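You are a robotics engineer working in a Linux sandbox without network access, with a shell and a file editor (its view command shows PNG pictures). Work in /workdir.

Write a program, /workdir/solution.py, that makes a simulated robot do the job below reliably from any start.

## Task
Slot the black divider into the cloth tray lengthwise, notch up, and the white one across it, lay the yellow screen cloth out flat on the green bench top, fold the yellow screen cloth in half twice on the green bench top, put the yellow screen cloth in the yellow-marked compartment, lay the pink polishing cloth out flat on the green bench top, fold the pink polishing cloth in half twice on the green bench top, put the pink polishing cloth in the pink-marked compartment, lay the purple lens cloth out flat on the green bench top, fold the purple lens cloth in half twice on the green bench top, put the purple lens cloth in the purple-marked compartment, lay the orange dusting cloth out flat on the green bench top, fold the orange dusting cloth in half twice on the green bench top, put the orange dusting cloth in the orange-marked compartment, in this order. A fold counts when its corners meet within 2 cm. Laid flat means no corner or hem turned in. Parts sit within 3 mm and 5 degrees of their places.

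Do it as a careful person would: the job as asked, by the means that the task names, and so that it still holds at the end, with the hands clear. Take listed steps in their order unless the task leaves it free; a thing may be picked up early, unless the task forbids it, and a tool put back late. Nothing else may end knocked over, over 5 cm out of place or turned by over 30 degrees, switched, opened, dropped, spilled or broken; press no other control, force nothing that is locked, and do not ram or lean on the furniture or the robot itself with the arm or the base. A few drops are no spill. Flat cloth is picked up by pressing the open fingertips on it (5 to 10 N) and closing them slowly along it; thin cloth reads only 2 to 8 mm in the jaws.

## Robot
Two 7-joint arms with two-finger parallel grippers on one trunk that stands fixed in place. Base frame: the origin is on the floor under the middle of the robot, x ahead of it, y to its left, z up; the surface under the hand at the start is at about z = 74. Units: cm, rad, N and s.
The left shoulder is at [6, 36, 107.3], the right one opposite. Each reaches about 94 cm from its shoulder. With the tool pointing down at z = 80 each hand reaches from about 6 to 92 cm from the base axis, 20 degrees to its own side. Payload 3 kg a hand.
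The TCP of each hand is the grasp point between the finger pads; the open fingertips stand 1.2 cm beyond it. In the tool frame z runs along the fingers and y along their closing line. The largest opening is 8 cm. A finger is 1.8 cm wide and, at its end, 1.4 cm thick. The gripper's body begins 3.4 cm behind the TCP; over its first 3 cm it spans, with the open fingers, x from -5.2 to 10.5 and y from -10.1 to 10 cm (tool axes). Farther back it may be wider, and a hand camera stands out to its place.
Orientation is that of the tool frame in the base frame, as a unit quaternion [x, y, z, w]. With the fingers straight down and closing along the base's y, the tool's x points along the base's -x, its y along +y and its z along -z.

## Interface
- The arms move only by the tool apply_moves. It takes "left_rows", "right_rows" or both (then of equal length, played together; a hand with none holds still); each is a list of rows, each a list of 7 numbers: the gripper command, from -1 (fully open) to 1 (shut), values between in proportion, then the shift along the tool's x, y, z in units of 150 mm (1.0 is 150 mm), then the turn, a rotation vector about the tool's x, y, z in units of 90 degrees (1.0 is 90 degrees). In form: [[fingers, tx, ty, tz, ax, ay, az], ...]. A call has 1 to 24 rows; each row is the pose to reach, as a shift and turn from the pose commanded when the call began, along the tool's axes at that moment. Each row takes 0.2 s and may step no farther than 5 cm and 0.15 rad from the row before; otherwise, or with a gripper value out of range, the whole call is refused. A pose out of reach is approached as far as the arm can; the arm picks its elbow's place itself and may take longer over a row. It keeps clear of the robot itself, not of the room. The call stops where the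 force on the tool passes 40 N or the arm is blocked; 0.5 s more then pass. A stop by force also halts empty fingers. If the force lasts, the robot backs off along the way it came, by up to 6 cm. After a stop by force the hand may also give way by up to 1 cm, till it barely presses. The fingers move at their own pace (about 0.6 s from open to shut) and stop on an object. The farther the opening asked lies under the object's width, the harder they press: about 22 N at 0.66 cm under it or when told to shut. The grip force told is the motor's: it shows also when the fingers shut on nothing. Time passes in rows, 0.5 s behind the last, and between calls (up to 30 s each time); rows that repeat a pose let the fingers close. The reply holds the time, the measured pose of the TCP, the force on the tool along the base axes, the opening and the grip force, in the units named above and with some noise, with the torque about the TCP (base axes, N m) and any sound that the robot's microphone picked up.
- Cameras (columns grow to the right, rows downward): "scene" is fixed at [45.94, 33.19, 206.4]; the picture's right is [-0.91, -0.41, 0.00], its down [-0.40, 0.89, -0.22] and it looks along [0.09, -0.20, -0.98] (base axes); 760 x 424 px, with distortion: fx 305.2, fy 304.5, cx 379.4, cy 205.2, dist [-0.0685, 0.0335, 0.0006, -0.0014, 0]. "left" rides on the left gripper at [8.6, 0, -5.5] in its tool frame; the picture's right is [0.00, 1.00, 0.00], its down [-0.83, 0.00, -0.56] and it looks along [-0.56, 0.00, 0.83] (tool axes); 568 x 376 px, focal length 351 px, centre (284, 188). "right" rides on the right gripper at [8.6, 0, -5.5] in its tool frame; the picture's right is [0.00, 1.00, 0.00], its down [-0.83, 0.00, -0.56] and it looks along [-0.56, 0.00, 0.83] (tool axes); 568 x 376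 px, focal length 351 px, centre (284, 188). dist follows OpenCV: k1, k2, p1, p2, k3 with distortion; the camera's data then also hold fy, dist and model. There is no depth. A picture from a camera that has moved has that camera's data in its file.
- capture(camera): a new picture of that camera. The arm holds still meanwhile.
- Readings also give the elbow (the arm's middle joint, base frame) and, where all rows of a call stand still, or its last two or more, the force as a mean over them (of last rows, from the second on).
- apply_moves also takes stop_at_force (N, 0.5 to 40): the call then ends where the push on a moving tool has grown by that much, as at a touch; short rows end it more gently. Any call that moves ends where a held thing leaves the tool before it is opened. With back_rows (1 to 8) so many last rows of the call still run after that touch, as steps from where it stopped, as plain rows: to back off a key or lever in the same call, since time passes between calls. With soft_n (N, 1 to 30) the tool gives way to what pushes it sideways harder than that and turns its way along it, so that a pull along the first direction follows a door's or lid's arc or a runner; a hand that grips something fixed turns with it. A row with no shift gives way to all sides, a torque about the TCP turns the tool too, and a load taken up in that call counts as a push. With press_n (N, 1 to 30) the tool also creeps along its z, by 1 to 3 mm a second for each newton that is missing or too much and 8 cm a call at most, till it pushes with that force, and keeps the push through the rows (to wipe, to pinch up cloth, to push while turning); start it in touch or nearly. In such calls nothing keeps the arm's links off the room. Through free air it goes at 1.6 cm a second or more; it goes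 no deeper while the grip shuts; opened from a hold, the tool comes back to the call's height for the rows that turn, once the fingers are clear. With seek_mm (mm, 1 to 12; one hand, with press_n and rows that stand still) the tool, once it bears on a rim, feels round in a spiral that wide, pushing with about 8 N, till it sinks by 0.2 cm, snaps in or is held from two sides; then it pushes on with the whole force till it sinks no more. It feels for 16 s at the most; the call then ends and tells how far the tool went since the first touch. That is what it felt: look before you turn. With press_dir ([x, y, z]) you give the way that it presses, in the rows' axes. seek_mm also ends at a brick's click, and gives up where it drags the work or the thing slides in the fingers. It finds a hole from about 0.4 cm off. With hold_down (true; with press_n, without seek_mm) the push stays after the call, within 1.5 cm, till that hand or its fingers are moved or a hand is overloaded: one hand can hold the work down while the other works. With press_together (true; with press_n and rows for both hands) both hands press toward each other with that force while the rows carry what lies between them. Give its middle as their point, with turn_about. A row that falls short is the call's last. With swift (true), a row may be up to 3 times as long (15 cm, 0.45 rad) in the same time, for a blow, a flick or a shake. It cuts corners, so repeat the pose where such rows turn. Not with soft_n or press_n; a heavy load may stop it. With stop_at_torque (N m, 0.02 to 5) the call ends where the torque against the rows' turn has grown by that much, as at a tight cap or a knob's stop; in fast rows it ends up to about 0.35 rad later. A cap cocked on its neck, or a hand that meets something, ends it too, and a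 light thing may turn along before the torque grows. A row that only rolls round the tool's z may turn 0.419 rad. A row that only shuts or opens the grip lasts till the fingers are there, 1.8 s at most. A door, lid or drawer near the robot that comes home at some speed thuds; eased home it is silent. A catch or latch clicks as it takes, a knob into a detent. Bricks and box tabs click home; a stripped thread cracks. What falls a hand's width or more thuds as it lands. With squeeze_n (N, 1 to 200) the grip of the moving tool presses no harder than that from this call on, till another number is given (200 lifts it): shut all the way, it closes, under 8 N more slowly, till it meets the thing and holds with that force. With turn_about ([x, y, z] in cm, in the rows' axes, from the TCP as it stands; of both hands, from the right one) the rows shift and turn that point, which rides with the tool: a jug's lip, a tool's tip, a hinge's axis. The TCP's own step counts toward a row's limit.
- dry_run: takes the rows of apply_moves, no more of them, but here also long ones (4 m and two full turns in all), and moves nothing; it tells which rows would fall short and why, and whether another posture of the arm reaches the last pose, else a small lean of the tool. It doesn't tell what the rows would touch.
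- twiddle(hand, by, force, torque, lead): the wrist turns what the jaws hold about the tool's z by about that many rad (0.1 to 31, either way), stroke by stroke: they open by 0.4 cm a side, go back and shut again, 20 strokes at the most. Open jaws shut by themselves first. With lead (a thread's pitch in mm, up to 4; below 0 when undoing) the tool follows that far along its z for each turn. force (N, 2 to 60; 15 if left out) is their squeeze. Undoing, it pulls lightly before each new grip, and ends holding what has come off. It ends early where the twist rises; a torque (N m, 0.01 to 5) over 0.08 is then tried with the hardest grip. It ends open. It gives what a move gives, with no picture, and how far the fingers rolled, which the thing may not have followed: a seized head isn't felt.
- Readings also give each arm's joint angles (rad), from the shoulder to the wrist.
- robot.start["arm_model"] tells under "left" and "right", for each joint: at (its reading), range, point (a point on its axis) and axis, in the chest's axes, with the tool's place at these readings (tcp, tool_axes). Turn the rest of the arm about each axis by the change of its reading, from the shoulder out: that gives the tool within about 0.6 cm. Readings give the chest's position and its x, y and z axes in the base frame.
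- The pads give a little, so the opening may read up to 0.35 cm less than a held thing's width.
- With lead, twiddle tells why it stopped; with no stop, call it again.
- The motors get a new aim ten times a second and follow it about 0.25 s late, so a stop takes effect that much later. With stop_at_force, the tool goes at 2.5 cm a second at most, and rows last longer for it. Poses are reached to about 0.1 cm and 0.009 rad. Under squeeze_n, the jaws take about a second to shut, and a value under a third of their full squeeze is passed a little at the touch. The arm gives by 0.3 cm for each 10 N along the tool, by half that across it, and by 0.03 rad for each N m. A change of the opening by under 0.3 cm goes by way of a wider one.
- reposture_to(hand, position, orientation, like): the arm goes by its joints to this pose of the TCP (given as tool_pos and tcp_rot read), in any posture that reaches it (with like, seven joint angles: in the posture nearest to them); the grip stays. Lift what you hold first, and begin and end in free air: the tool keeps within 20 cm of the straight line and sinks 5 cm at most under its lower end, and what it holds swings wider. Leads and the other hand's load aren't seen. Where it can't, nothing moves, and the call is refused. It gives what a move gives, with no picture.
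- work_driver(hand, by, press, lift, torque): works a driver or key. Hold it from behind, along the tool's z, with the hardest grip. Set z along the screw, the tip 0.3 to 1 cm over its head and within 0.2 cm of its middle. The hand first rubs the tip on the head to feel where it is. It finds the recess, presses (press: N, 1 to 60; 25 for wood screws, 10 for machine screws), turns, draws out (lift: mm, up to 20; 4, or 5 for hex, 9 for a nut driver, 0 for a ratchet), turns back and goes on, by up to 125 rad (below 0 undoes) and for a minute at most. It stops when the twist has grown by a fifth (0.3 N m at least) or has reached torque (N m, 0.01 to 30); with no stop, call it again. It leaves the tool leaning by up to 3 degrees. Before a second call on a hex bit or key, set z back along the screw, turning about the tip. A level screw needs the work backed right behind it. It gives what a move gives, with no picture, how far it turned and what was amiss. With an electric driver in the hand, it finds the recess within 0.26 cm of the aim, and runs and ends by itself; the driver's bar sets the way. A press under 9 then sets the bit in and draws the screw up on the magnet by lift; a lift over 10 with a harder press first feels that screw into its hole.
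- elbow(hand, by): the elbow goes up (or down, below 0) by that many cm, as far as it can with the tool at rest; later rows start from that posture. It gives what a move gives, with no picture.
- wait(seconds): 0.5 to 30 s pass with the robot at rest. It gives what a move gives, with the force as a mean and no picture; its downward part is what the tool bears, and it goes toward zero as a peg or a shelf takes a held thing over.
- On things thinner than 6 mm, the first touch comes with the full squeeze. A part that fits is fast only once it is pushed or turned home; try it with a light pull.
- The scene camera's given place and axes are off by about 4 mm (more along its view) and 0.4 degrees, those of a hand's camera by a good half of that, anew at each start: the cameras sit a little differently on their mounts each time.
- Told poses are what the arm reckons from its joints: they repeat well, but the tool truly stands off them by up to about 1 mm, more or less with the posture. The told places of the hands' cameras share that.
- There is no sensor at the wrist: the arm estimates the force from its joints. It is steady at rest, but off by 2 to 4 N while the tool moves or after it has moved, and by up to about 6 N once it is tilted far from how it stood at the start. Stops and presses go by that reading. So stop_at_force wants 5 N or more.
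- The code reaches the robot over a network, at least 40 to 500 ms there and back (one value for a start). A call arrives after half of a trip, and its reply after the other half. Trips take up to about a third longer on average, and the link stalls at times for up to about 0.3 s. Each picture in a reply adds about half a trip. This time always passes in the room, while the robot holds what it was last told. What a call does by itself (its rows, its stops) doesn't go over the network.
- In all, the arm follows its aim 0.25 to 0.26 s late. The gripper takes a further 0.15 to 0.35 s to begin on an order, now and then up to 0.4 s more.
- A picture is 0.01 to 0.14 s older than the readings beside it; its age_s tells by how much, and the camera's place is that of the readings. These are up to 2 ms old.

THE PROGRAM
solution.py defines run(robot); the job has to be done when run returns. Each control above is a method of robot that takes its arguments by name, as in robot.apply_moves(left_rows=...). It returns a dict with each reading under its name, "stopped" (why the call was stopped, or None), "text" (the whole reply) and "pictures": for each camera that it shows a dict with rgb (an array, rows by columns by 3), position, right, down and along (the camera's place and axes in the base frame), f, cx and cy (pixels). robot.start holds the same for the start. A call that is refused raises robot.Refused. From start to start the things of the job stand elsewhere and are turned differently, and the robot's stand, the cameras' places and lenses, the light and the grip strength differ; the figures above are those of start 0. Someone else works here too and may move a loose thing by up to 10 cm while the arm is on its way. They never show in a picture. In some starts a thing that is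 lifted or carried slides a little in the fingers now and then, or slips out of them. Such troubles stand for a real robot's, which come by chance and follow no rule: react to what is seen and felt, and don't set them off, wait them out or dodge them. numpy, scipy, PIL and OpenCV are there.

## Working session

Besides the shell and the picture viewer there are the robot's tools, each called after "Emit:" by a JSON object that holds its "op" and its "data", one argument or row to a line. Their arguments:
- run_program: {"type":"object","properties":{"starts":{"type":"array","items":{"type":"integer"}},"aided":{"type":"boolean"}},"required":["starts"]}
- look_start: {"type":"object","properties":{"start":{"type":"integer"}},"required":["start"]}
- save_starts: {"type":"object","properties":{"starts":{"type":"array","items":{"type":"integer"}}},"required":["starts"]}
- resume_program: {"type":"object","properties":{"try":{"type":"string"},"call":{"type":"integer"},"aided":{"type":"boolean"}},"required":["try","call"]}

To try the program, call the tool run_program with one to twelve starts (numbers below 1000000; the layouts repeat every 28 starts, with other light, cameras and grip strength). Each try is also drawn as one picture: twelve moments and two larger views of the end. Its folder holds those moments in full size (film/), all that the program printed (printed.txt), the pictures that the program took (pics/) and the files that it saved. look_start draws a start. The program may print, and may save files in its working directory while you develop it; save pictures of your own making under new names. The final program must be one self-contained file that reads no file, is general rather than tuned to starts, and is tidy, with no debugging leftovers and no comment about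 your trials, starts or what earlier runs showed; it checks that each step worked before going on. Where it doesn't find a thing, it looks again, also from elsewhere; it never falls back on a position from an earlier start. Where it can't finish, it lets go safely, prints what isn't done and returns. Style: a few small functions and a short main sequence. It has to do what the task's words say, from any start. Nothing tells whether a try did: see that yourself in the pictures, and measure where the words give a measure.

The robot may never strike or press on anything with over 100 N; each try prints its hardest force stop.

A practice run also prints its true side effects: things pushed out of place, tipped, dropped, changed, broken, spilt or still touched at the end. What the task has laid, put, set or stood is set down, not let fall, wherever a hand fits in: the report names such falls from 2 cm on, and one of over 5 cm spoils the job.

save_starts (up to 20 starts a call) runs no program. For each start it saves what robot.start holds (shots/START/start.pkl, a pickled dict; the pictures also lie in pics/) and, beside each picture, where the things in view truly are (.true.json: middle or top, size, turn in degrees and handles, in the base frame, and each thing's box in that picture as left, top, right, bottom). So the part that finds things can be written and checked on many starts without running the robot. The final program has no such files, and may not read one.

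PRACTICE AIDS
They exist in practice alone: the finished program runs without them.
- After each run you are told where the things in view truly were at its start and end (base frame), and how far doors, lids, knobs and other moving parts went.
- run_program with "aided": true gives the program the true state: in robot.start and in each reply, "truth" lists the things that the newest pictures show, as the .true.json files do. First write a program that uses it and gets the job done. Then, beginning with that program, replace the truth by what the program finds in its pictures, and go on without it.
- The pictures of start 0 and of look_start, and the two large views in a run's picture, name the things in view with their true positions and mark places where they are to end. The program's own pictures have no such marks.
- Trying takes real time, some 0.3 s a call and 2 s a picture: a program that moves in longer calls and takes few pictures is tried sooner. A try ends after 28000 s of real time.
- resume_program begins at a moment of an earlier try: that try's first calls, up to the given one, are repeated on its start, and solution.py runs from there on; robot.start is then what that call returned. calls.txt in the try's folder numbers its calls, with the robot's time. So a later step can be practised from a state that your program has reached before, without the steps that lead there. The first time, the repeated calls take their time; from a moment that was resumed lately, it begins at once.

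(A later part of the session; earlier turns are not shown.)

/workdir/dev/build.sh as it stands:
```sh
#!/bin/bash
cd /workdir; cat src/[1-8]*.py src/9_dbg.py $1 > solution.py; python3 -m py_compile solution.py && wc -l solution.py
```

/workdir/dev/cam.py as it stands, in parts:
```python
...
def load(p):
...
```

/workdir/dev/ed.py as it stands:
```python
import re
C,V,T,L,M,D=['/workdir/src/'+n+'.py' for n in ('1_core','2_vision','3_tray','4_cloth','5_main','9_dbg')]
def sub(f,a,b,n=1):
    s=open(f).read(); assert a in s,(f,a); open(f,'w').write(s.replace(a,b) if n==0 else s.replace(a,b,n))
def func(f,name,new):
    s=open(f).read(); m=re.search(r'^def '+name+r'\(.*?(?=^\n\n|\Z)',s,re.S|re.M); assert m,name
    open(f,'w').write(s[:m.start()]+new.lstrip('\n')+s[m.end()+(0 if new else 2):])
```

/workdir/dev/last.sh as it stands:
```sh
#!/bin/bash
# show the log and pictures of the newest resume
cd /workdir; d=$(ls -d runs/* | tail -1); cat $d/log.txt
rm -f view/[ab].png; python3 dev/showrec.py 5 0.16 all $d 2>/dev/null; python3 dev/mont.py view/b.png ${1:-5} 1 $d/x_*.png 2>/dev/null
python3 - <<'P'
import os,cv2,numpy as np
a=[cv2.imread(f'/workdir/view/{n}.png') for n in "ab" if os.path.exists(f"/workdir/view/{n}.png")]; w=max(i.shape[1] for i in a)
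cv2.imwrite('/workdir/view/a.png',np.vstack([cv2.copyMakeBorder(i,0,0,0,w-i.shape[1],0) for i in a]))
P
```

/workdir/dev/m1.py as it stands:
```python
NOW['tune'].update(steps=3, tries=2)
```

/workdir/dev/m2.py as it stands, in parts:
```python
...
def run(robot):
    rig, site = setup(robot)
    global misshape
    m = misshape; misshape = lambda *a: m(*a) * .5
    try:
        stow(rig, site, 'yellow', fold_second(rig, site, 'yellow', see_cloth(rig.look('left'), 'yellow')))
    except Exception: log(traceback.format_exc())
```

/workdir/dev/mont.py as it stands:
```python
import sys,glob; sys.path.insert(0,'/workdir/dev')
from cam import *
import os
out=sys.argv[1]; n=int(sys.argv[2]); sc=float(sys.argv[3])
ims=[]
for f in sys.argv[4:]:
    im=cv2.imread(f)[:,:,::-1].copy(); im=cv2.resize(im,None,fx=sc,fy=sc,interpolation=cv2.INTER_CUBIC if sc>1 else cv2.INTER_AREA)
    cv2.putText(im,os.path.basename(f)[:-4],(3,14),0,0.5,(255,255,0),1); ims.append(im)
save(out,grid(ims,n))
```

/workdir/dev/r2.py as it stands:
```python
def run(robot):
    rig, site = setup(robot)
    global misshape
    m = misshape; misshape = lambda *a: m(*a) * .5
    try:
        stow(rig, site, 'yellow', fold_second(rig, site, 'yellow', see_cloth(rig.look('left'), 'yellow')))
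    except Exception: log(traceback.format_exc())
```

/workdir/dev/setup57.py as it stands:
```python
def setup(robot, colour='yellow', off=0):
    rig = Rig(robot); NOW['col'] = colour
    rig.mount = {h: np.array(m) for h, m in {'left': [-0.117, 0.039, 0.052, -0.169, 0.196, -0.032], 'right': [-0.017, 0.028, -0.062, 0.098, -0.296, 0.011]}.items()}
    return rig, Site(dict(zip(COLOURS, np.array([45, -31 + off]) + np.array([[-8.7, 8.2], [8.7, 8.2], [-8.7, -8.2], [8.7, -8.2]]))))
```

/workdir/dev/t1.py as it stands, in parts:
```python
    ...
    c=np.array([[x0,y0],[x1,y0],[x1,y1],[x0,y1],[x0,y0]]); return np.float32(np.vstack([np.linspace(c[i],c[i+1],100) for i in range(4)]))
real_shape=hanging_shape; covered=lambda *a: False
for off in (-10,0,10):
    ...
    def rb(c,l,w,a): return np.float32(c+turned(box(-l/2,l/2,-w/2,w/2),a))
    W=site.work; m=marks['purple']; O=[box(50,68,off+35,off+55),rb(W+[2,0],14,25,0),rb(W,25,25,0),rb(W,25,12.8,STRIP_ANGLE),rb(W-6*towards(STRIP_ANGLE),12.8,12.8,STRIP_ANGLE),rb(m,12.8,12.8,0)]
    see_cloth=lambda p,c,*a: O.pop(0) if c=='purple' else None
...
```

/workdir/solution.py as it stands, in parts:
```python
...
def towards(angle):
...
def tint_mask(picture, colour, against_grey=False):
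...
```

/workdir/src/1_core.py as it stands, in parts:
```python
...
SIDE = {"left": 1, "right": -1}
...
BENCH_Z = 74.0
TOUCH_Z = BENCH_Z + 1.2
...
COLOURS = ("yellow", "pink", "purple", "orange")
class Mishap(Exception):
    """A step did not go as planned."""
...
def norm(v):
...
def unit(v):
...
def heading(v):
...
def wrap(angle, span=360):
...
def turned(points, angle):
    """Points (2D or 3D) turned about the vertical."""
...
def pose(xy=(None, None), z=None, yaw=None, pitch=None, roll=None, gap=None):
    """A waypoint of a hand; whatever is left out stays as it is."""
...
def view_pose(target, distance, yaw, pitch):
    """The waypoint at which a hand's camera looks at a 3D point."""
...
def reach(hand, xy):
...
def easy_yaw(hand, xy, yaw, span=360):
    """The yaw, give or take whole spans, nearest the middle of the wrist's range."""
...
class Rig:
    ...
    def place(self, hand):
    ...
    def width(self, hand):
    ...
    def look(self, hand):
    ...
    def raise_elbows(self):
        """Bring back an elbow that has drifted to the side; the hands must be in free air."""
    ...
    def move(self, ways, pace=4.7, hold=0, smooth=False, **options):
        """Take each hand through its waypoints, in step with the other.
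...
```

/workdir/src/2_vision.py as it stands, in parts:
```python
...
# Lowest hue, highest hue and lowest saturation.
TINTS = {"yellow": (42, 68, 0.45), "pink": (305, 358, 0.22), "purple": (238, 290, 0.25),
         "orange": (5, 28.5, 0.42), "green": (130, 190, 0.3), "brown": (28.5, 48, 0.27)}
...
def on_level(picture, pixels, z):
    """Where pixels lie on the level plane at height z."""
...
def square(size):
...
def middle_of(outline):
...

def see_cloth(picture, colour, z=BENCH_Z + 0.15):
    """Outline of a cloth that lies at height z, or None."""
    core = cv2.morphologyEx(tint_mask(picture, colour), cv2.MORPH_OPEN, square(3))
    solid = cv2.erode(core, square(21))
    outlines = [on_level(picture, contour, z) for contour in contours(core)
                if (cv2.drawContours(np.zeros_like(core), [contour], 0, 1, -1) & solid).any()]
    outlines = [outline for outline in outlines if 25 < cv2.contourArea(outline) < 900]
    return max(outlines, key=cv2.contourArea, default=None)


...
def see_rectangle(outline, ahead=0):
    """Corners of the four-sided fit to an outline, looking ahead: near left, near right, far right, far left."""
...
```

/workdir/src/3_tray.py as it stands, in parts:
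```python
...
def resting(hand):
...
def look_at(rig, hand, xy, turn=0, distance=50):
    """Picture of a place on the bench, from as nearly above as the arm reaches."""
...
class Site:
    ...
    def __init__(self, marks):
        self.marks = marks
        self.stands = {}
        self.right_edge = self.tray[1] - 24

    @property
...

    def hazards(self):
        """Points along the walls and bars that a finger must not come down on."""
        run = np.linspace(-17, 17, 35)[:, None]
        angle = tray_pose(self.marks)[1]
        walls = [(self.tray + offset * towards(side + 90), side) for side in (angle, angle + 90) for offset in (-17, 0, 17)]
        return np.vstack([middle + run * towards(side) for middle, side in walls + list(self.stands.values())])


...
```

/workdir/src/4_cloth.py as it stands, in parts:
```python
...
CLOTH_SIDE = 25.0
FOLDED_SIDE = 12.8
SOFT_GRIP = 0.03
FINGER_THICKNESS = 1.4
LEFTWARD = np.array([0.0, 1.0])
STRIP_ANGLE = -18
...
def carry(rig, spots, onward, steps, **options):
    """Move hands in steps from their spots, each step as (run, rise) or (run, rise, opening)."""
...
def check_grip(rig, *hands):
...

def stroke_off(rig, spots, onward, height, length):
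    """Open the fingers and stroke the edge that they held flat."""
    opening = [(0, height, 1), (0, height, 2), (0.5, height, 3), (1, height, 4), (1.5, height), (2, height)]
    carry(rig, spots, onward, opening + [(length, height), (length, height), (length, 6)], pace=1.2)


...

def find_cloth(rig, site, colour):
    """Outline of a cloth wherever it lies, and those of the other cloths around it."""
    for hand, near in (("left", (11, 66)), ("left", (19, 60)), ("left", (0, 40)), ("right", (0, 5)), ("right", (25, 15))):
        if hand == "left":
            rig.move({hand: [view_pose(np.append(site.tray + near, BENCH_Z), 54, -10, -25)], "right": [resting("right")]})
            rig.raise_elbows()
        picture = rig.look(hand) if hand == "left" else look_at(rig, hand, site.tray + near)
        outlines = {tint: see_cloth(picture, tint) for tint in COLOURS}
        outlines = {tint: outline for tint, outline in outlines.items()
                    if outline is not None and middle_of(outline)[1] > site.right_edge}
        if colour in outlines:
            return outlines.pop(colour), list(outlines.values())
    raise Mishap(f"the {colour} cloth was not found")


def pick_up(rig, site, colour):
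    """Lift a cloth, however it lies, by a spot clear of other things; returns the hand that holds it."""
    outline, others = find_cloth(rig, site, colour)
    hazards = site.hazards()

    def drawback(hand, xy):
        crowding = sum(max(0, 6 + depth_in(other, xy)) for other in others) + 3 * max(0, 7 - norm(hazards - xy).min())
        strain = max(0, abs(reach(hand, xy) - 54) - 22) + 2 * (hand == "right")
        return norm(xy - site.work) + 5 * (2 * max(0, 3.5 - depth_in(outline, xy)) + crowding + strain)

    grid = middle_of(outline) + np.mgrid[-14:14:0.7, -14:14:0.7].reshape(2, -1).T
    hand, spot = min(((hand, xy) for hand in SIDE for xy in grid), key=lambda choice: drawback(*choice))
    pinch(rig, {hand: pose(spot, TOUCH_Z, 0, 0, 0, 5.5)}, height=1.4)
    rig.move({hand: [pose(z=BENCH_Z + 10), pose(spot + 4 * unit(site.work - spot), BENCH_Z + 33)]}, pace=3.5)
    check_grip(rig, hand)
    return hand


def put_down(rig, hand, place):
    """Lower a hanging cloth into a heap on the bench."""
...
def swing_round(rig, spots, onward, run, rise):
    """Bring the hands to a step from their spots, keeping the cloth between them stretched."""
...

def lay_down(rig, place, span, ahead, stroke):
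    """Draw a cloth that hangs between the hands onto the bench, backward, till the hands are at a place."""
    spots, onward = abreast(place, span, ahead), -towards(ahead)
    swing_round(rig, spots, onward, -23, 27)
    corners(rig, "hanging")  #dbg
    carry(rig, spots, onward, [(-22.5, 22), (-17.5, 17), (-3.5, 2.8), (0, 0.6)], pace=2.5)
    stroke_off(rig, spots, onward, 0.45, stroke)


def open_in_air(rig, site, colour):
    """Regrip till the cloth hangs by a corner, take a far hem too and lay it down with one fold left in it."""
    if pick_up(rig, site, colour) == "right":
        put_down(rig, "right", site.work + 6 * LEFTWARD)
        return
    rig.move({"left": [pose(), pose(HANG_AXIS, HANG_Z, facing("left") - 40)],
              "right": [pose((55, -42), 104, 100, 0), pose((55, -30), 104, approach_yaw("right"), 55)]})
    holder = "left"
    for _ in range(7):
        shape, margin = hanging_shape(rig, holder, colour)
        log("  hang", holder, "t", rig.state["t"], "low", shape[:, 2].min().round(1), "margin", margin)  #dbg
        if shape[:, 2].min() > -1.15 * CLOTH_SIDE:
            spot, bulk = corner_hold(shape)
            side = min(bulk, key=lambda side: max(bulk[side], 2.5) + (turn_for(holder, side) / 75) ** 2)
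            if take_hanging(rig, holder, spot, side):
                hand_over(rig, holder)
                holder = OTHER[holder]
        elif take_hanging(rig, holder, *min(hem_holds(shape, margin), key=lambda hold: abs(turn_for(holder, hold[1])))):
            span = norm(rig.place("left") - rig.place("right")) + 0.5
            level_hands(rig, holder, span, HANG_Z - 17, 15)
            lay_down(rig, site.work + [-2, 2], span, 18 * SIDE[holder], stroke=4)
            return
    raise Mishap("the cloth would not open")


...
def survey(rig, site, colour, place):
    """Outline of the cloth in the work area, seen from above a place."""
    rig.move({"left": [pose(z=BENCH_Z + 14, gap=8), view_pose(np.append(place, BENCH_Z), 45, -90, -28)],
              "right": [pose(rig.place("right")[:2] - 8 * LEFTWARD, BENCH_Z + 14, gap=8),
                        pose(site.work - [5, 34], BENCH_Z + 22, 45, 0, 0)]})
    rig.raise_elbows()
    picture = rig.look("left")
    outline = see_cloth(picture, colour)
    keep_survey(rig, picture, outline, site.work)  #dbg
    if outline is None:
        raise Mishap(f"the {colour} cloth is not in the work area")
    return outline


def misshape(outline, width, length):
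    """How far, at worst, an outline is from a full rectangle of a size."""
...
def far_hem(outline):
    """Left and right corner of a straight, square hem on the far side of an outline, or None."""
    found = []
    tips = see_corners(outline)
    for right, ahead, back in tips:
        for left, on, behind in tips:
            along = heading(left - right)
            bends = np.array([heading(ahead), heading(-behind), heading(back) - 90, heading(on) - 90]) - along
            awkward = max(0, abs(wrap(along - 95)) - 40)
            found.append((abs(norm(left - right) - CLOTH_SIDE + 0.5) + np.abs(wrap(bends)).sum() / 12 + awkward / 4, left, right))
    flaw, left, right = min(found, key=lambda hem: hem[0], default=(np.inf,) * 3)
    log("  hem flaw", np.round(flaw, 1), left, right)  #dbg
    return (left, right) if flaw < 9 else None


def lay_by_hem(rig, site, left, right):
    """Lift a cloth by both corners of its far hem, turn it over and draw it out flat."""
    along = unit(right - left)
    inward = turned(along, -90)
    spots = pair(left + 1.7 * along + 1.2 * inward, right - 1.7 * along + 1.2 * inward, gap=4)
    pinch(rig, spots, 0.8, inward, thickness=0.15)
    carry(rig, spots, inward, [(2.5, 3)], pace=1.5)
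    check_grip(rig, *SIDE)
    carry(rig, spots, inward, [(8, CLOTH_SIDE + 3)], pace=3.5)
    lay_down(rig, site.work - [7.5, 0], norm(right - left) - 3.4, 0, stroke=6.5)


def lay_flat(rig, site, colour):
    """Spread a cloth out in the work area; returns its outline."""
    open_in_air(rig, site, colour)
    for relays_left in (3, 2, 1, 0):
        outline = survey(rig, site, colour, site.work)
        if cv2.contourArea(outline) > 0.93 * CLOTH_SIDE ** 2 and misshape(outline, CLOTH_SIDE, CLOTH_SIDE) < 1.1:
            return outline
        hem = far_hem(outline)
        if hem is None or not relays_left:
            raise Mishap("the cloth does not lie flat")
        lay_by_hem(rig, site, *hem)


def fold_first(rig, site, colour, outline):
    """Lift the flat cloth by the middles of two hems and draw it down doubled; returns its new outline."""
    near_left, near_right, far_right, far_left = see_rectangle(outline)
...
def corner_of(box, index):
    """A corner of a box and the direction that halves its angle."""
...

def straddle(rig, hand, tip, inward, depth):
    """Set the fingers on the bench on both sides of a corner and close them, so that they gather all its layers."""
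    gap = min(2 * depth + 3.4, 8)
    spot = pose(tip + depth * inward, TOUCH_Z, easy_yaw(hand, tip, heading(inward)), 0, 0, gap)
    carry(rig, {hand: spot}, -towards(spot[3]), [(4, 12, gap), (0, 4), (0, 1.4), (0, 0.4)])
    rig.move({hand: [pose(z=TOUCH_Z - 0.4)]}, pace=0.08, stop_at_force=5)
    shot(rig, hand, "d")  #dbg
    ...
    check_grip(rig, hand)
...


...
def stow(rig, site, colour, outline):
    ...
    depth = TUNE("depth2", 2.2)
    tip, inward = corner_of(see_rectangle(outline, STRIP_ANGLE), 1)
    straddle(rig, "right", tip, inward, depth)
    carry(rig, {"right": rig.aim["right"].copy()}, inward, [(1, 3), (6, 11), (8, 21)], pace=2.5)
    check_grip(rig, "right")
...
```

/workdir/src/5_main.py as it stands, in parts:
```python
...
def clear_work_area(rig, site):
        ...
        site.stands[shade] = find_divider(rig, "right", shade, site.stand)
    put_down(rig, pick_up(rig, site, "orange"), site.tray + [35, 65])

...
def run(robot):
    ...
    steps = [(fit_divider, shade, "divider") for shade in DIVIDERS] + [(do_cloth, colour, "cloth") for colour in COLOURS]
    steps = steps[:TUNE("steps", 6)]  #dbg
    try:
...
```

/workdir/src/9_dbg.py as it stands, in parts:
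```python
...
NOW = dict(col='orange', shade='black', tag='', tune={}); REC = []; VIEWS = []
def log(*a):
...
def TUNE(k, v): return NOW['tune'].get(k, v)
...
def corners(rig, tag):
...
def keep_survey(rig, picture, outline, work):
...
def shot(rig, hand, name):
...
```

View /workdir/view/a.png

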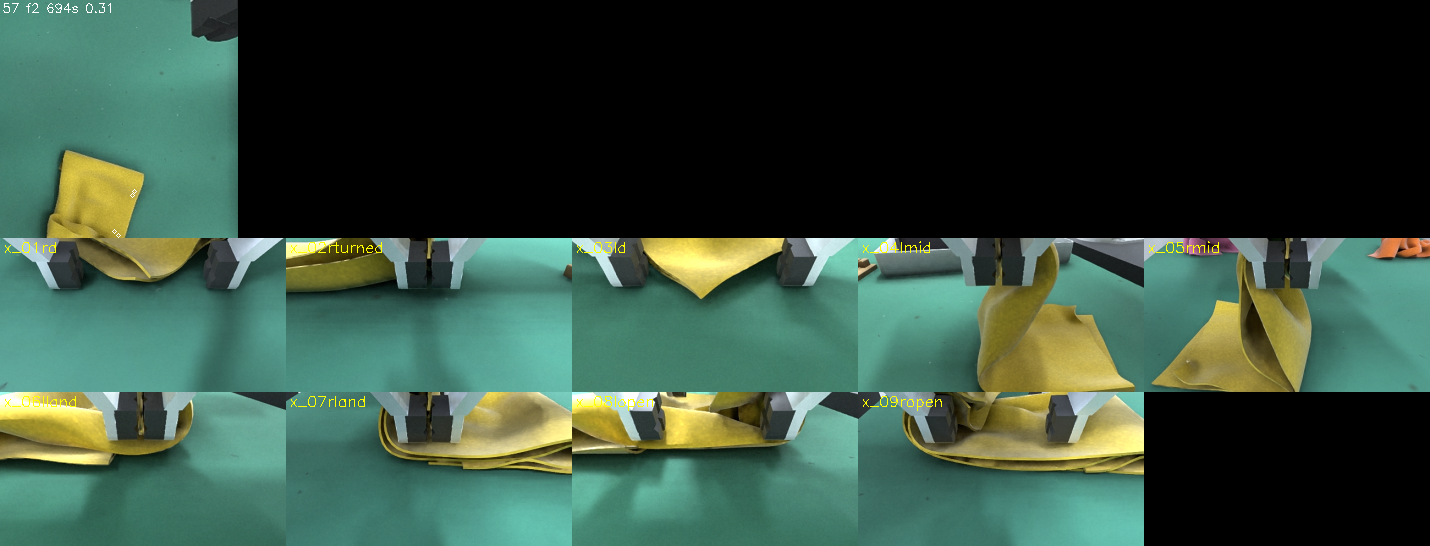

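```bash
cd /workdir && python3 - <<'E'
exec(open('dev/ed.py').read())
func(L,'fold_second','''
def lying_corner(rig, hand, colour, outward):
    """The tip of the cloth that lies farthest out in a direction, as a hand's camera sees it."""
    outline = see_cloth(rig.look(hand), colour, largest=np.inf)
    if outline is None:
        raise Mishap("the cloth's end is out of sight")
    return outline[np.argmax(outline @ outward - 10 * (norm(outline - rig.place(hand)[:2]) > 14) * norm(outline))]


def fold_second(rig, site, colour, outline):
    """Lift the doubled cloth by one end, lay the other end down and bring the held one back onto it."""
    box = see_rectangle(outline, STRIP_ANGLE)
    inward = unit(box[0] + box[1] - box[2] - box[3])
    depth = TUNE("depth", 1.7)
    hems = straddle(rig, "right", *corner_of(box, 2), depth)
    rig.move({"right": [pose(z=TOUCH_Z + 0.8), pose(yaw=heading(box[3] - box[2]), pitch=20)]})
    crease = straddle(rig, "left", *corner_of(box, 3), depth)
    spots = pair(crease, hems, 18, splay=18)
    carry(rig, spots, inward, [(0, 1), (1, 6), (1, 18), (-2, 26)], pace=3, hold=3)
    check_grip(rig, *SIDE)
    shot(rig, "right", "hang"); corners(rig, "hang")  #dbg
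    carry(rig, spots, inward, [(-1, 22), (5, 16), (17, 7), (13, 9.5), (7, 8)], pace=2)
    shot(rig, "left", "mid"); shot(rig, "right", "mid"); corners(rig, "mid")  #dbg
    outward = {hand: turned(-inward, 45 * SIDE[hand]) for hand in SIDE}
    tips = {hand: lying_corner(rig, hand, colour, outward[hand]) for hand in SIDE}
    log("   tips", tips)  #dbg
    spots = pair(*(tips[hand] - depth * outward[hand] for hand in SIDE), 18, splay=18)
    carry(rig, spots, inward, [(2.5, 4.5), (0.5, 2), (0, 1)], pace=1.5)
    shot(rig, "left", "land"); shot(rig, "right", "land"); corners(rig, "land")  #dbg
    carry(rig, spots, inward, [(0, 1, 1), (0, 1, 2), (0, 1, 4), (0, 1, 6), (0, 1), (0, 1)])
    shot(rig, "left", "open"); shot(rig, "right", "open"); corners(rig, "open")  #dbg
    NOW["tag"] = "f2"  #dbg
    outline = survey(rig, site, colour, (tips["left"] + tips["right"]) / 2 + FOLDED_SIDE / 2 * inward)
    corners(rig, "f2")  #dbg
    if misshape(outline, FOLDED_SIDE, FOLDED_SIDE) > 1.1:
        raise Mishap("the second fold is uneven")
    return outline
''')
func(L,'pair','''
def pair(left, right, lean=3, gap=None, splay=0):
    """Waypoints at which two hands touch the bench; they face each other, but for a splay to the rear."""
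    yaw = wrap(heading(right - left) + 135) - 135
    return {"left": pose(left, TOUCH_Z, yaw - splay, lean, 0, gap),
            "right": pose(right, TOUCH_Z, yaw + 180 + splay, lean, 0, gap)}
''')
sub(V,"def see_cloth(picture, colour, z=BENCH_Z + 0.15):","def see_cloth(picture, colour, z=BENCH_Z + 0.15, largest=900):")
sub(V,"(outline) < 900]","(outline) < largest]")
sub(L,"corner_of(see_rectangle(outline, STRIP_ANGLE), 1)","corner_of(see_rectangle(outline, STRIP_ANGLE), 2)")
E
cat dev/setup57.py dev/r2.py > dev/m2.py; bash dev/build.sh dev/m2.py
```

```text
1102 solution.py
```

Emit:
{"op": "resume_program", "data": {
  "try": "034_start57",
  "call": 234,
  "aided": true
}}

```text
start 57: the program ran to its end; ended at 695 s after 26 calls; force stops 0; side effects: none; picture: runs/045_start57/film.png
truly, at the start (base frame, cm): black divider middle [68.5, -10.6, 76.5], turned -100.0 degrees; white divider middle [73.6, -11.5, 76.5], turned -100.0 degrees; yellow screen cloth middle [35.2, 27.4, 75.7], its own corners [[38.9, 26.5, 74.1], [34.3, 35.1, 74.1], [31.3, 21.8, 74.6], [36.6, 16.1, 74.2]], 22% lying open; green bench top top [63.0, 2.5, 74.0], turned 90.0 degrees; yellow-marked compartment top [36.3, -22.8, 74.4], turned -90.0 degrees; pink polishing cloth middle [37.8, 51.6, 75.8], its own corners [[39.9, 44.9, 74.1], [32.3, 53.0, 74.1], [33.4, 63.5, 74.1], [42.4, 48.2, 74.2]], 38% lying open; pink-marked compartment top [53.7, -22.8, 74.4], turned -90.0 degrees; purple lens cloth middle [60.5, 53.3, 75.7], its own corners [[62.2, 56.0, 74.1], [56.0, 61.4, 74.3], [48.4, 55.0, 74.1], [61.6, 44.3, 74.1]], 38% lying open; purple-marked compartment top [36.3, -39.2, 74.4], turned -90.0 degrees; orange dusting cloth middle [62.9, 28.5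, 75.9], its own corners [[59.0, 22.3, 74.1], [55.3, 27.8, 74.1], [54.7, 37.2, 74.4], [73.9, 32.8, 74.1]], 37% lying open; orange-marked compartment top [53.7, -39.2, 74.4], turned -90.0 degrees; cloth tray middle [45.0, -31.0, 76.0], turned -90.0 degrees; divider stand middle [71.0, -11.0, 75.0], turned -100.0 degrees; black test plug middle [68.4, -67.7, 74.5], turned -90.0 degrees
truly, at the end (base frame, cm): black divider middle [45.0, -31.0, 76.1], turned -180.0 degrees; white divider middle [44.9, -31.0, 76.1], turned -90.0 degrees; yellow screen cloth middle [48.2, 8.8, 75.0], its own corners [[56.4, 2.3, 74.1], [53.1, 1.5, 74.1], [42.2, 5.7, 75.4], [42.5, 6.4, 75.3]], 27% lying open; green bench top top [63.0, 2.5, 74.0], turned 90.0 degrees; yellow-marked compartment top [36.3, -22.8, 74.4], turned -90.0 degrees; pink polishing cloth middle [37.8, 51.6, 75.8], its own corners [[39.9, 44.9, 74.1], [32.3, 53.0, 74.1], [33.4, 63.5, 74.1], [42.4, 48.2, 74.2]], 38% lying open; pink-marked compartment top [53.7, -22.8, 74.4], turned -90.0 degrees; purple lens cloth middle [60.5, 53.3, 75.7], its own corners [[62.2, 56.0, 74.1], [56.0, 61.4, 74.3], [48.4, 55.0, 74.1], [61.6, 44.3, 74.1]], 38% lying open; orange dusting cloth middle [81.2, 35.7, 76.2], its own corners [[77.4, 36.0, 74.1], [73.1, 35.7, 74.1], [80.4, 36.5, 74.1], [87.1, 32.7, 74.1]], 21% lying open; orange-marked compartment top [53.7, -39.2, 74.4], turned -90.0 degrees; cloth tray middle [45.0, -31.0, 76.0], turned -90.0 degrees; divider stand middle [71.0, -11.0, 75.0], turned -101.0 degrees
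```

```bash
cd /workdir && bash dev/last.sh 5
```

```text
   grips 0.22 [0.3 0.  0. ]
   grips 0.3 [-6.2  7.  -0.5]
   grips 0.26 [-8.6  3.1  3. ] 0.22 [0.2 0.1 0.1]
   corners hang [[56.4, 1.4, 79.3], [55.7, 1.7, 81.0], [60.2, -2.5, 101.3], [60.1, -2.0, 101.0]]
   corners mid [[56.3, 2.3, 74.1], [53.3, 1.8, 74.1], [51.6, 0.2, 83.3], [51.5, 0.8, 83.0]]
   tips {'left': array([54.8, 13.1], dtype=float32), 'right': array([43.71,  5.51], dtype=float32)}
   corners land [[56.2, 2.2, 74.1], [53.1, 1.6, 74.1], [42.7, 6.6, 76.5], [43.2, 7.1, 76.2]]
   corners open [[56.4, 2.3, 74.1], [53.1, 1.5, 74.1], [39.9, 8.3, 77.6], [41.1, 9.4, 77.0]]
   elbow 691.1 2.8 left [-0.571, -0.408, 1.187] [0.534, -0.129, 0.201] 0.08 None
 survey yellow f2 t 693.9 area 158 (0.27, 78.1) [ 0.8  3.4 11.7 11.8 14.5 14.7]
   corners f2 [[56.4, 2.3, 74.1], [53.1, 1.5, 74.1], [42.2, 5.7, 75.4], [42.5, 6.4, 75.3]]
  shape [ 9.79 13.42 13.7  14.02] blunt 1.67 ragged 1.67
Traceback (most recent call last):
  File "solution.py", line 1101, in run
    stow(rig, site, 'yellow', fold_second(rig, site, 'yellow', see_cloth(rig.look('left'), 'yellow')))
                              ~~~~~~~~~~~^^^^^^^^^^^^^^^^^^^^^^^^^^^^^^^^^^^^^^^^^^^^^^^^^^^^^^^^^^^^
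  File "solution.py", line 944, in fold_second
    raise Mishap("the second fold is uneven")
<run_path>.Mishap: the second fold is uneven
```

View /workdir/view/a.png

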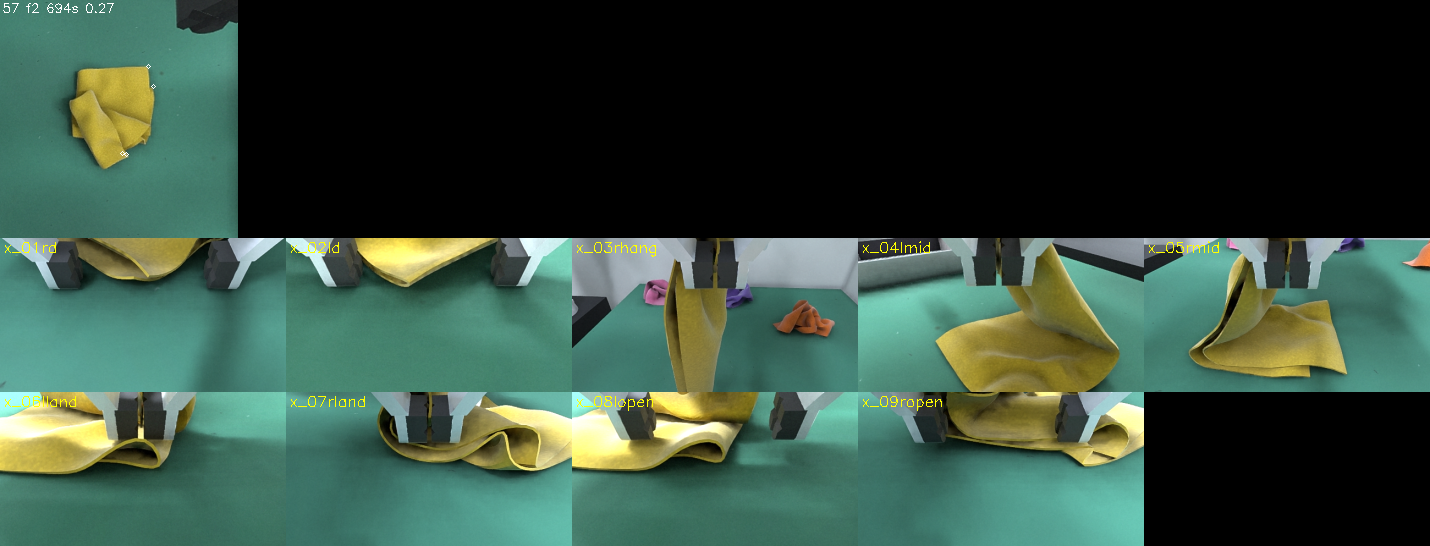

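```bash
cd /workdir && ls runs/045_start57/pics | grep png | tail -8; cat dev/cam.py | head -30; cat > /tmp/a.py <<'E'
import sys,glob; sys.path.insert(0,'/workdir/dev')
import cam
exec(open('/workdir/solution.py').read())
f=sorted(glob.glob('/workdir/runs/045_start57/pics/*right.png'))[-3]
p=cam.load(f) ; print(f)
o=see_cloth(p,'yellow',largest=np.inf); print(o.min(0),o.max(0),len(o), o[np.argmax(o@towards(-63))])
m=tint_mask(p,'yellow'); cv2.imwrite('/workdir/view/a.png',np.hstack([p['rgb'][::-1,::-1,::-1],np.dstack([m*255]*3)[::-1,::-1]]))
E
python3 /tmp/a.py
```

```text
300_right.png
301_left.png
302_right.png
304_left.png
305_right.png
307_left.png
308_right.png
312_left.png
import numpy as np, cv2, json, pickle
def project(pic, P):
    P=np.asarray(P,float); d=P-np.array(pic['position'])
    x=d@np.array(pic['right']); y=d@np.array(pic['down']); z=d@np.array(pic['along'])
    z=np.maximum(z,1e-3); x=x/z; y=y/z
    if pic.get('dist') is not None:
        k1,k2,p1,p2,k3=pic['dist']; r2=x*x+y*y; k=1+k1*r2+k2*r2**2+k3*r2**3
        x,y=x*k+2*p1*x*y+p2*(r2+2*x*x), y*k+p1*(r2+2*y*y)+2*p2*x*y
    return np.stack([pic['f']*x+pic['cx'], pic.get('fy',pic['f'])*y+pic['cy']],-1)
def top(pic,x0,x1,y0,y1,res,z=74.0):
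    # up = +x, left = +y
    xs=np.arange(x1,x0,-res); ys=np.arange(y1,y0,-res)
    X,Y=np.meshgrid(xs,ys,indexing='ij')
    uv=project(pic,np.stack([X,Y,np.full_like(X,z)],-1)).astype(np.float32)
    return cv2.remap(pic['rgb'],uv[...,0],uv[...,1],cv2.INTER_CUBIC)
def load(p):
    d=json.load(open(p.replace('.png','.json'))); d['rgb']=cv2.imread(p)[:,:,::-1].copy(); return d
def save(p,im): cv2.imwrite(p,np.ascontiguousarray(im[:,:,::-1]))
def grid(ims,n):
    h=max(i.shape[0] for i in ims); w=max(i.shape[1] for i in ims)
    ims=[cv2.copyMakeBorder(i,0,h-i.shape[0],0,w-i.shape[1],cv2.BORDER_CONSTANT) for i in ims]
    while len(ims)%n: ims.append(np.zeros_like(ims[0]))
    return np.vstack([np.hstack(ims[r:r+n]) for r in range(0,len(ims),n)])
def records(path):
    import os
    if not os.path.exists(path): return
    with open(path,'rb') as f:
        while True:
            try: e=pickle.load(f)
            except EOFError: return
/workdir/runs/045_start57/pics/302_right.png
[38.44  5.42] [48.38 36.45] 500 [43.87  5.43]
```

View /workdir/view/a.png

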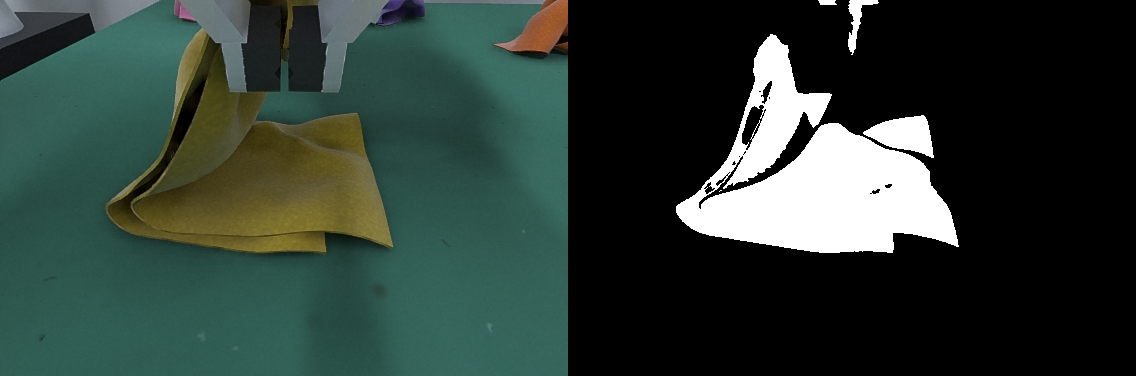

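```bash
cd /workdir && python3 - <<'E'
exec(open('dev/ed.py').read())
sub(V,", largest=900):","):"); sub(V,"< largest]","< 900]"); sub(V,'"yellow": (42, 68, 0.45)','"yellow": (42, 80, 0.45)')
func(L,'pinch','''
def pinch(rig, spots, height=0.6, press=0.17):
    """Feel down from a height till the open fingertips touch, press a little deeper and close them slowly."""
    rig.move({hand: [spot + [*(-back * towards(spot[3])), height + rise, 0, 0, 0, 0]
                     for back, rise in ((4, 12), (0, 4), (0, 1), (0, 0))] for hand, spot in spots.items()})
    for hand in spots:
        rig.move({hand: [pose(z=TOUCH_Z - 0.4)]}, pace=0.08, stop_at_force=5)
    touch = {hand: rig.place(hand)[2] for hand in spots}
    for ease in (0, 0.07, 0.14, 0.22):
        opening = max(rig.width(hand) for hand in spots)
        gaps = np.linspace(opening, SOFT_GRIP, int(opening / 0.38) + 2)
        with suppress(Mishap):
            rig.move({hand: [pose(spot, touch[hand] - press + ease, gap=gap) for gap in gaps]
                      for hand, spot in spots.items()}, hold=2)
            break
    log("   pinch", rig.state["t"], ease, touch, [(rig.state[h + "_force"][2], rig.width(h)) for h in spots])  #dbg


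def straddle(rig, corners, depth=CORNER_DEPTH):
    """Close the fingers along the bench from both sides of a corner, so that they gather all its layers."""
    pinch(rig, {hand: pose(tip + depth * inward, TOUCH_Z, easy_yaw(hand, tip, heading(inward)), 0, 0, min(2 * depth + 3.6, 8))
                for hand, (tip, inward) in corners.items()}, height=0.4, press=-0.02)
    check_grip(rig, *corners)
''')
s=open(L).read()
i=s.index('def straddle(rig, hand, tip'); j=s.index('def lying_corner'); s=s[:i]+s[j:]; open(L,'w').write(s)
sub(L,"FINGER_THICKNESS = 1.4","CORNER_DEPTH = 1.7")
func(L,'stroke_off','''
def let_go(rig, spots, height, opening=6):
    """Open the fingers slowly at a height over their spots, then lift them."""
    carry(rig, spots, LEFTWARD, [(0, height, gap) for gap in (1, 2, opening, opening, opening)] + [(0, height + 4)], pace=2)
''')
func(L,'lay_down','''
def lay_down(rig, spots, onward):
    """Draw a cloth that hangs between the hands onto the bench till the hands are at their spots."""
    swing_round(rig, spots, onward, -24, 27)
    corners(rig, "hanging")  #dbg
    carry(rig, spots, onward, [(-23.5, 22), (-18.5, 17), (-4, 2.8), (0, 0.6)], pace=2.5)
''')
sub(L,"""            lay_down(rig, site.work + [-2, 2], span, 18 * SIDE[holder], stroke=4)
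""","""            spots, onward = abreast(site.work + [-2, 2], span, 18 * SIDE[holder]), -towards(18 * SIDE[holder])
            lay_down(rig, spots, onward)
            carry(rig, spots, onward, [(0, 0.5, 1), (0, 0.5, 2), (0.5, 0.5, 3), (1, 0.5, 4), (4, 0.5), (4, 6)], pace=1.2)
""")
func(L,'abreast','''
def abreast(middle, span, ahead=0, **stance):
    """Waypoints of two hands side by side, with their line square to a direction."""
    return pair(middle + span / 2 * towards(ahead + 90), middle - span / 2 * towards(ahead + 90), **stance)
''')
func(L,'lay_by_hem','''
def lay_by_hem(rig, site, left, right):
    """Lift a cloth by both corners of its far hem and draw it out flat."""
    along = unit(right - left)
    straddle(rig, {"left": (left, turned(along, -45)), "right": (right, turned(along, -135))})
    span = min(norm(right - left), CLOTH_SIDE) - TUNE("slack", 1.2)
    carry(rig, abreast((left + right) / 2, span, heading(along) + 90, splay=30), turned(along, -90), [(1, 3), (3, 14), (8, 28)], pace=3.5)
    spots = abreast(site.work + [CLOTH_SIDE / 2, 0], span, splay=30)
    lay_down(rig, spots, towards(0))
    let_go(rig, spots, 0.6)
''')
func(L,'lay_flat','''
def lay_flat(rig, site, colour):
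    """Spread a cloth out in the work area; returns its outline."""
    outline = find_cloth(rig, site, colour)
    for attempt in range(9):
        area, hem = cv2.contourArea(outline) / CLOTH_SIDE ** 2, far_hem(outline)
        if area > 0.93 and misshape(outline, CLOTH_SIDE, CLOTH_SIDE) < 1.1:
            return outline
        if hem and area > 0.4 and attempt % 4 < 3:
            lay_by_hem(rig, site, *hem)
        else:
            open_in_air(rig, site, colour)
        outline = survey(rig, site, colour, site.work)
    raise Mishap("the cloth does not lie flat")
''')
func(L,'find_cloth','''
def find_cloth(rig, site, colour):
    """Outline of a cloth, wherever on the bench it lies."""
    for hand, near in (("left", (11, 66)), ("left", (19, 60)), ("left", (0, 40)), ("right", (0, 5)), ("right", (25, 15))):
        if hand == "left":
            rig.move({hand: [view_pose(np.append(site.tray + near, BENCH_Z), 54, -10, -25)], "right": [resting("right")]})
            rig.raise_elbows()
        if colour in site.note_cloths(rig.look(hand) if hand == "left" else look_at(rig, hand, site.tray + near)):
            return site.cloths[colour]
    raise Mishap(f"the {colour} cloth was not found")
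''')
sub(L,"    outline, others = find_cloth(rig, site, colour)\n","    outline, others = site.cloths[colour], [site.cloths[other] for other in site.cloths if other != colour]\n")
sub(L,"""    outline = see_cloth(picture, colour)
    keep_survey(rig, picture, outline, site.work)  #dbg
""","""    outline = site.note_cloths(picture).get(colour)
    keep_survey(rig, picture, outline, site.work)  #dbg
""")
sub(T,"        self.stands = {}\n","        self.stands = {}\n        self.cloths = {}\n")
sub(T,"    def hazards(self):",'''    def note_cloths(self, picture):
        """Keep and return the outlines of the cloths that a picture shows on the bench."""
        seen = {colour: see_cloth(picture, colour) for colour in COLOURS}
        self.cloths = {colour: outline for colour, outline in seen.items()
                       if outline is not None and middle_of(outline)[1] > self.right_edge}
        return self.cloths

    def hazards(self):''')
sub(M,'    put_down(rig, pick_up(','    find_cloth(rig, site, "orange")\n    put_down(rig, pick_up(')
func(L,'lying_corner','''
def lying_corner(rig, hand, colour, outward):
    """The tip of the cloth on the bench that lies farthest out in a direction, as a hand's camera sees it."""
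    picture = rig.look(hand)
    mask = cv2.morphologyEx(tint_mask(picture, colour), cv2.MORPH_OPEN, square(3))
    places = on_level(picture, np.argwhere(mask)[:, ::-1], BENCH_Z + 0.15)
    places = places[norm(places - rig.place(hand)[:2]) < 14]
    if not len(places):
        raise Mishap("the cloth's end is out of sight")
    return places[np.argmax(places @ outward)]
''')
func(L,'fold_second','''
def fold_second(rig, site, colour, outline):
    """Lift the doubled cloth by one end, lay the other end down and bring the held one back onto it."""
    box = see_rectangle(outline, STRIP_ANGLE)
    straddle(rig, {"right": corner_of(box, 2)})
    rig.move({"right": [pose(z=TOUCH_Z + 0.8), pose(yaw=heading(box[3] - box[2]), pitch=20)]})
    straddle(rig, {"left": corner_of(box, 3)})
    ahead = heading(box[3] - box[2]) - 90
    inward, span = -towards(ahead), TUNE("span", 11.4)
    spots = abreast((box[2] + box[3]) / 2, span, ahead, lean=18, splay=22)
    carry(rig, spots, inward, [(1, 1), (2, 6), (2, 18), (-3, 26)], pace=3, hold=3)
    check_grip(rig, *SIDE)
    corners(rig, "hang")  #dbg
    carry(rig, spots, inward, [(-2, 22), (4, 16), (16, 7), (12, 9.5), (6, 8)], pace=2)
    shot(rig, "right", "mid"); corners(rig, "mid")  #dbg
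    left, right = (lying_corner(rig, hand, colour, towards(ahead + 45 * SIDE[hand])) for hand in SIDE)
    log("   tips", left, right)  #dbg
    ahead = heading(left - right) - 90
    spots = abreast(right + (span / 2 + 1) * unit(left - right) - 1.2 * towards(ahead), span, ahead, lean=18, splay=22)
    carry(rig, spots, inward, [(2.5, 4.5), (0.5, 2), (0, 1)], pace=1.5)
    shot(rig, "right", "land"); corners(rig, "land")  #dbg
    let_go(rig, spots, 1)
    NOW["tag"] = "f2"  #dbg
    outline = survey(rig, site, colour, (left + right) / 2 + FOLDED_SIDE / 2 * inward)
    corners(rig, "f2")  #dbg
    if misshape(outline, FOLDED_SIDE, FOLDED_SIDE) > TUNE("f2", 1.1):
        raise Mishap("the second fold is uneven")
    return outline
''')
sub(L,'''    straddle(rig, "right", tip, inward, depth)
    carry(rig, {"right": rig.aim["right"].copy()}, inward, [(1, 3), (6, 11), (8, 21)], pace=2.5)''','''    straddle(rig, {"right": (tip, inward)}, depth)
    carry(rig, {"right": rig.aim["right"].copy()}, inward, [(0, 3), (2, 11), (5, 21)], pace=2.5)''')
sub(M,'steps = steps[:TUNE("steps", 6)]','steps = steps[TUNE("first", 0):TUNE("steps", 6)]')
open('dev/m1.py','w').write("NOW['tune'].update(first=2, steps=3, tries=1, f2=2.0)\n")
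sub('dev/t1.py',"covered=lambda *a: False","lying_corner=lambda rig,h,c,o: rig.place(h)[:2]+6*towards(STRIP_ANGLE)")
E
bash dev/build.sh dev/m1.py && python3 dev/t1.py | cut -c1-180
```

```text
1083 solution.py
off -10
  short right 4.3 [66.8 26.2 75.6] [ 0.8   1.45 -0.    0.49  0.    1.14 -1.56] ['straddle', 'lay_by_hem']
  tight 23 [-0.15  0.71  0.02  1.93  0.8   1.45 -0.    0.49] [67. 44. 76.] [67. 26. 76.] ['pinch', 'straddle', 'lay_by_hem']
  tight 22 [-0.15  0.73  0.02  1.93  0.8   1.45 -0.    0.49] [67. 44. 75.] [67. 26. 76.] ['pinch', 'straddle', 'lay_by_hem']
  short right 4.4 [66.8 26.2 74.8] [ 0.8   1.46 -0.    0.49  0.    1.13 -1.56] ['straddle', 'lay_by_hem']
  tight 23 [-0.15  0.73  0.02  1.93  0.8   1.46 -0.    0.49] [67. 44. 75.] [67. 26. 75.] ['pinch', 'straddle', 'lay_by_hem']
  short right 4.3 [66.8  26.2  74.82] [ 0.8   1.46 -0.    0.49  0.    1.13 -1.56] ['straddle', 'lay_by_hem']
  tight 23 [-0.15  0.73  0.02  1.93  0.8   1.46 -0.    0.49] [67. 44. 75.] [67. 26. 75.] ['pinch', 'straddle', 'lay_by_hem']
  short right 4.1 [ 60.   25.6 103.2] [ 0.82  1.08  0.06  0.49 -0.    1.53 -1.25] ['lay_by_hem', 'lay_flat']
  tight 23 [-0.16  0.05 -0.01  2.1   0.82  1.08  0.06  0.49] [ 60.  44. 103.] [ 60.  26. 103.] ['carry', 'lay_by_hem', 'lay_flat']
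  short right 1.3 [ 36.5  -9.4 102.2] [ 0.69 -0.38  0.01  2.6   0.07  0.91 -1.44] ['lay_down', 'lay_by_hem']
  tight 18 [ 0.64  0.21  0.36  2.35  0.56  0.24 -0.15  2.26] [34. -8. 89.] [ 55. -15.  89.] ['swing_round', 'fold_first', 'do_cloth']
  tight 17 [ 0.37  0.26  0.52  1.67  0.67  0.65 -0.16  2.06] [ 48.  -0. 110.] [57. -8. 76.] ['pinch', 'straddle', 'fold_second']
  tight 17 [ 0.37  0.26  0.52  1.67  0.67  0.67 -0.15  2.05] [ 48.  -0. 110.] [57. -8. 75.] ['pinch', 'straddle', 'fold_second']
  tight 17 [ 0.37  0.26  0.52  1.67  0.67  0.67 -0.15  2.05] [ 48.  -0. 110.] [57. -8. 75.] ['pinch', 'straddle', 'fold_second']
  tight 73 [-0.11 -0.51  0.05  2.6  -0.28 -0.26 -0.32  2.93] [ 44.  38. 106.] [ 31. -54.  88.] ['carry', 'stow', 'do_cloth']
178.8
off 0
  short right 9.7 [66.8 36.2 76.6] [ 0.87  1.37  0.    0.59 -0.    1.1  -1.49] ['straddle', 'lay_by_hem']
  tight 26 [-0.26  0.73 -0.02  1.85  0.87  1.37  0.    0.59] [67. 54. 77.] [67. 36. 77.] ['pinch', 'straddle', 'lay_by_hem']
  short right 9.7 [66.8 36.2 75.6] [ 0.87  1.38  0.    0.59 -0.    1.08 -1.49] ['straddle', 'lay_by_hem']
  tight 26 [-0.26  0.75 -0.02  1.85  0.87  1.38  0.    0.59] [67. 54. 76.] [67. 36. 76.] ['pinch', 'straddle', 'lay_by_hem']
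  tight 26 [-0.26  0.77 -0.02  1.84  0.87  1.38  0.    0.59] [67. 54. 75.] [67. 36. 76.] ['pinch', 'straddle', 'lay_by_hem']
  short right 9.8 [66.8 36.2 74.8] [ 0.87  1.4  -0.    0.59  0.    1.07 -1.49] ['straddle', 'lay_by_hem']
  tight 26 [-0.26  0.77 -0.02  1.84  0.87  1.4  -0.    0.59] [67. 54. 75.] [67. 36. 75.] ['pinch', 'straddle', 'lay_by_hem']
  short right 9.8 [66.8  36.2  74.82] [ 0.87  1.4  -0.    0.59  0.    1.07 -1.49] ['straddle', 'lay_by_hem']
  tight 26 [-0.26  0.77 -0.02  1.84  0.87  1.4  -0.    0.59] [67. 54. 75.] [67. 36. 75.] ['pinch', 'straddle', 'lay_by_hem']
  short right 9.4 [ 60.   35.6 103.2] [ 0.9   1.06  0.05  0.59 -0.    1.41 -1.17] ['lay_by_hem', 'lay_flat']
  tight 26 [-0.25  0.13 -0.1   2.    0.9   1.06  0.05  0.59] [ 60.  54. 103.] [ 60.  36. 103.] ['carry', 'lay_by_hem', 'lay_flat']
  short right 6.4 [ 36.5  -2.4 102.2] [ 0.78 -0.23  0.04  2.46  0.08  0.89 -1.32] ['lay_down', 'lay_by_hem']
  tight 78 [ 0.26 -0.53 -0.3   2.6  -0.06 -0.38 -0.22  3.03] [ 44.  38. 106.] [ 31. -44.  88.] ['carry', 'stow', 'do_cloth']
182.8
off 10
  short right 15.3 [68.21 44.79 83.6 ] [ 0.9   1.31  0.    0.53 -0.    1.17 -1.44] ['straddle', 'lay_by_hem']
  tight 31 [-0.4   0.72 -0.05  1.64  0.9   1.31  0.    0.53] [68. 65. 84.] [68. 45. 84.] ['pinch', 'straddle', 'lay_by_hem']
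  short right 15.9 [66.8 46.2 75.6] [ 0.93  1.41 -0.    0.53 -0.    1.07 -1.42] ['straddle', 'lay_by_hem']
  tight 30 [-0.39  0.83 -0.04  1.69  0.93  1.41 -0.    0.53] [67. 64. 76.] [67. 46. 76.] ['pinch', 'straddle', 'lay_by_hem']
  tight 29 [-0.39  0.85 -0.04  1.68  0.93  1.41 -0.    0.53] [67. 64. 75.] [67. 46. 76.] ['pinch', 'straddle', 'lay_by_hem']
  short right 15.8 [66.8 46.2 74.8] [ 0.93  1.42 -0.    0.53  0.    1.05 -1.42] ['straddle', 'lay_by_hem']
  tight 30 [-0.39  0.85 -0.04  1.68  0.93  1.42 -0.    0.53] [67. 64. 75.] [67. 46. 75.] ['pinch', 'straddle', 'lay_by_hem']
  short right 15.8 [66.8  46.2  74.82] [ 0.93  1.42 -0.    0.53  0.    1.05 -1.42] ['straddle', 'lay_by_hem']
  tight 30 [-0.39  0.85 -0.04  1.68  0.93  1.42 -0.    0.53] [67. 64. 75.] [67. 46. 75.] ['pinch', 'straddle', 'lay_by_hem']
  short right 15.5 [ 60.   45.6 103.2] [ 0.96  1.12  0.04  0.53 -0.    1.34 -1.11] ['lay_by_hem', 'lay_flat']
  tight 30 [-0.38  0.25 -0.12  1.84  0.96  1.12  0.04  0.53] [ 60.  64. 103.] [ 60.  46. 103.] ['carry', 'lay_by_hem', 'lay_flat']
  short right 12.4 [ 36.5   7.6 102.2] [ 0.89 -0.    0.06  2.21  0.06  0.91 -1.18] ['lay_down', 'lay_by_hem']
  tight 72 [ 0.14 -0.51 -0.18  2.6   0.32  0.2  -0.28  2.96] [ 44.  38. 106.] [ 31. -34.  76.] ['carry', 'stow', 'do_cloth']
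  tight 74 [ 0.14 -0.51 -0.18  2.6   0.31 -0.39 -0.22  3.03] [ 44.  38. 106.] [ 31. -34.  88.] ['carry', 'stow', 'do_cloth']
183.2
```

```bash
cd /workdir && python3 - <<'E'
exec(open('dev/ed.py').read())
sub(L,"            awkward = max(0, abs(wrap(along - 95)) - 40)\n","            awkward = max(0, abs(wrap(along - 95)) - 40) + 20 * max(0, reach(\"left\", left) - 78, reach(\"right\", right) - 78)\n")
sub(L,'''    straddle(rig, {"right": corner_of(box, 2)})
''','''    rig.move({"left": [pose(box[3] + 12 * LEFTWARD, BENCH_Z + 20, pitch=0)]})
    straddle(rig, {"right": corner_of(box, 2)})
''')
sub('dev/t1.py',"box(50,68,off+35,off+55)","box(50,63,off+35,off+50)")
open('dev/m1.py','w').write("NOW['tune'].update(first=2, steps=3, tries=2, f2=2.0)\n")
E
bash dev/build.sh dev/m1.py && python3 dev/t1.py | cut -c1-180
```

```text
1084 solution.py
off -10
  tight 78 [ 0.28 -0.53 -0.32  2.6  -0.43 -0.25 -0.15  2.94] [ 44.  38. 106.] [ 31. -54.  88.] ['carry', 'stow', 'do_cloth']
235.8
off 0
  tight 73 [-0.05 -0.51 -0.    2.6  -0.1  -0.38 -0.17  3.04] [ 44.  38. 106.] [ 31. -44.  88.] ['carry', 'stow', 'do_cloth']
267.4
off 10
  tight 74 [ 0.03 -0.51 -0.07  2.6   0.28 -0.39 -0.18  3.04] [ 44.  38. 106.] [ 31. -34.  88.] ['carry', 'stow', 'do_cloth']
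232.6
```

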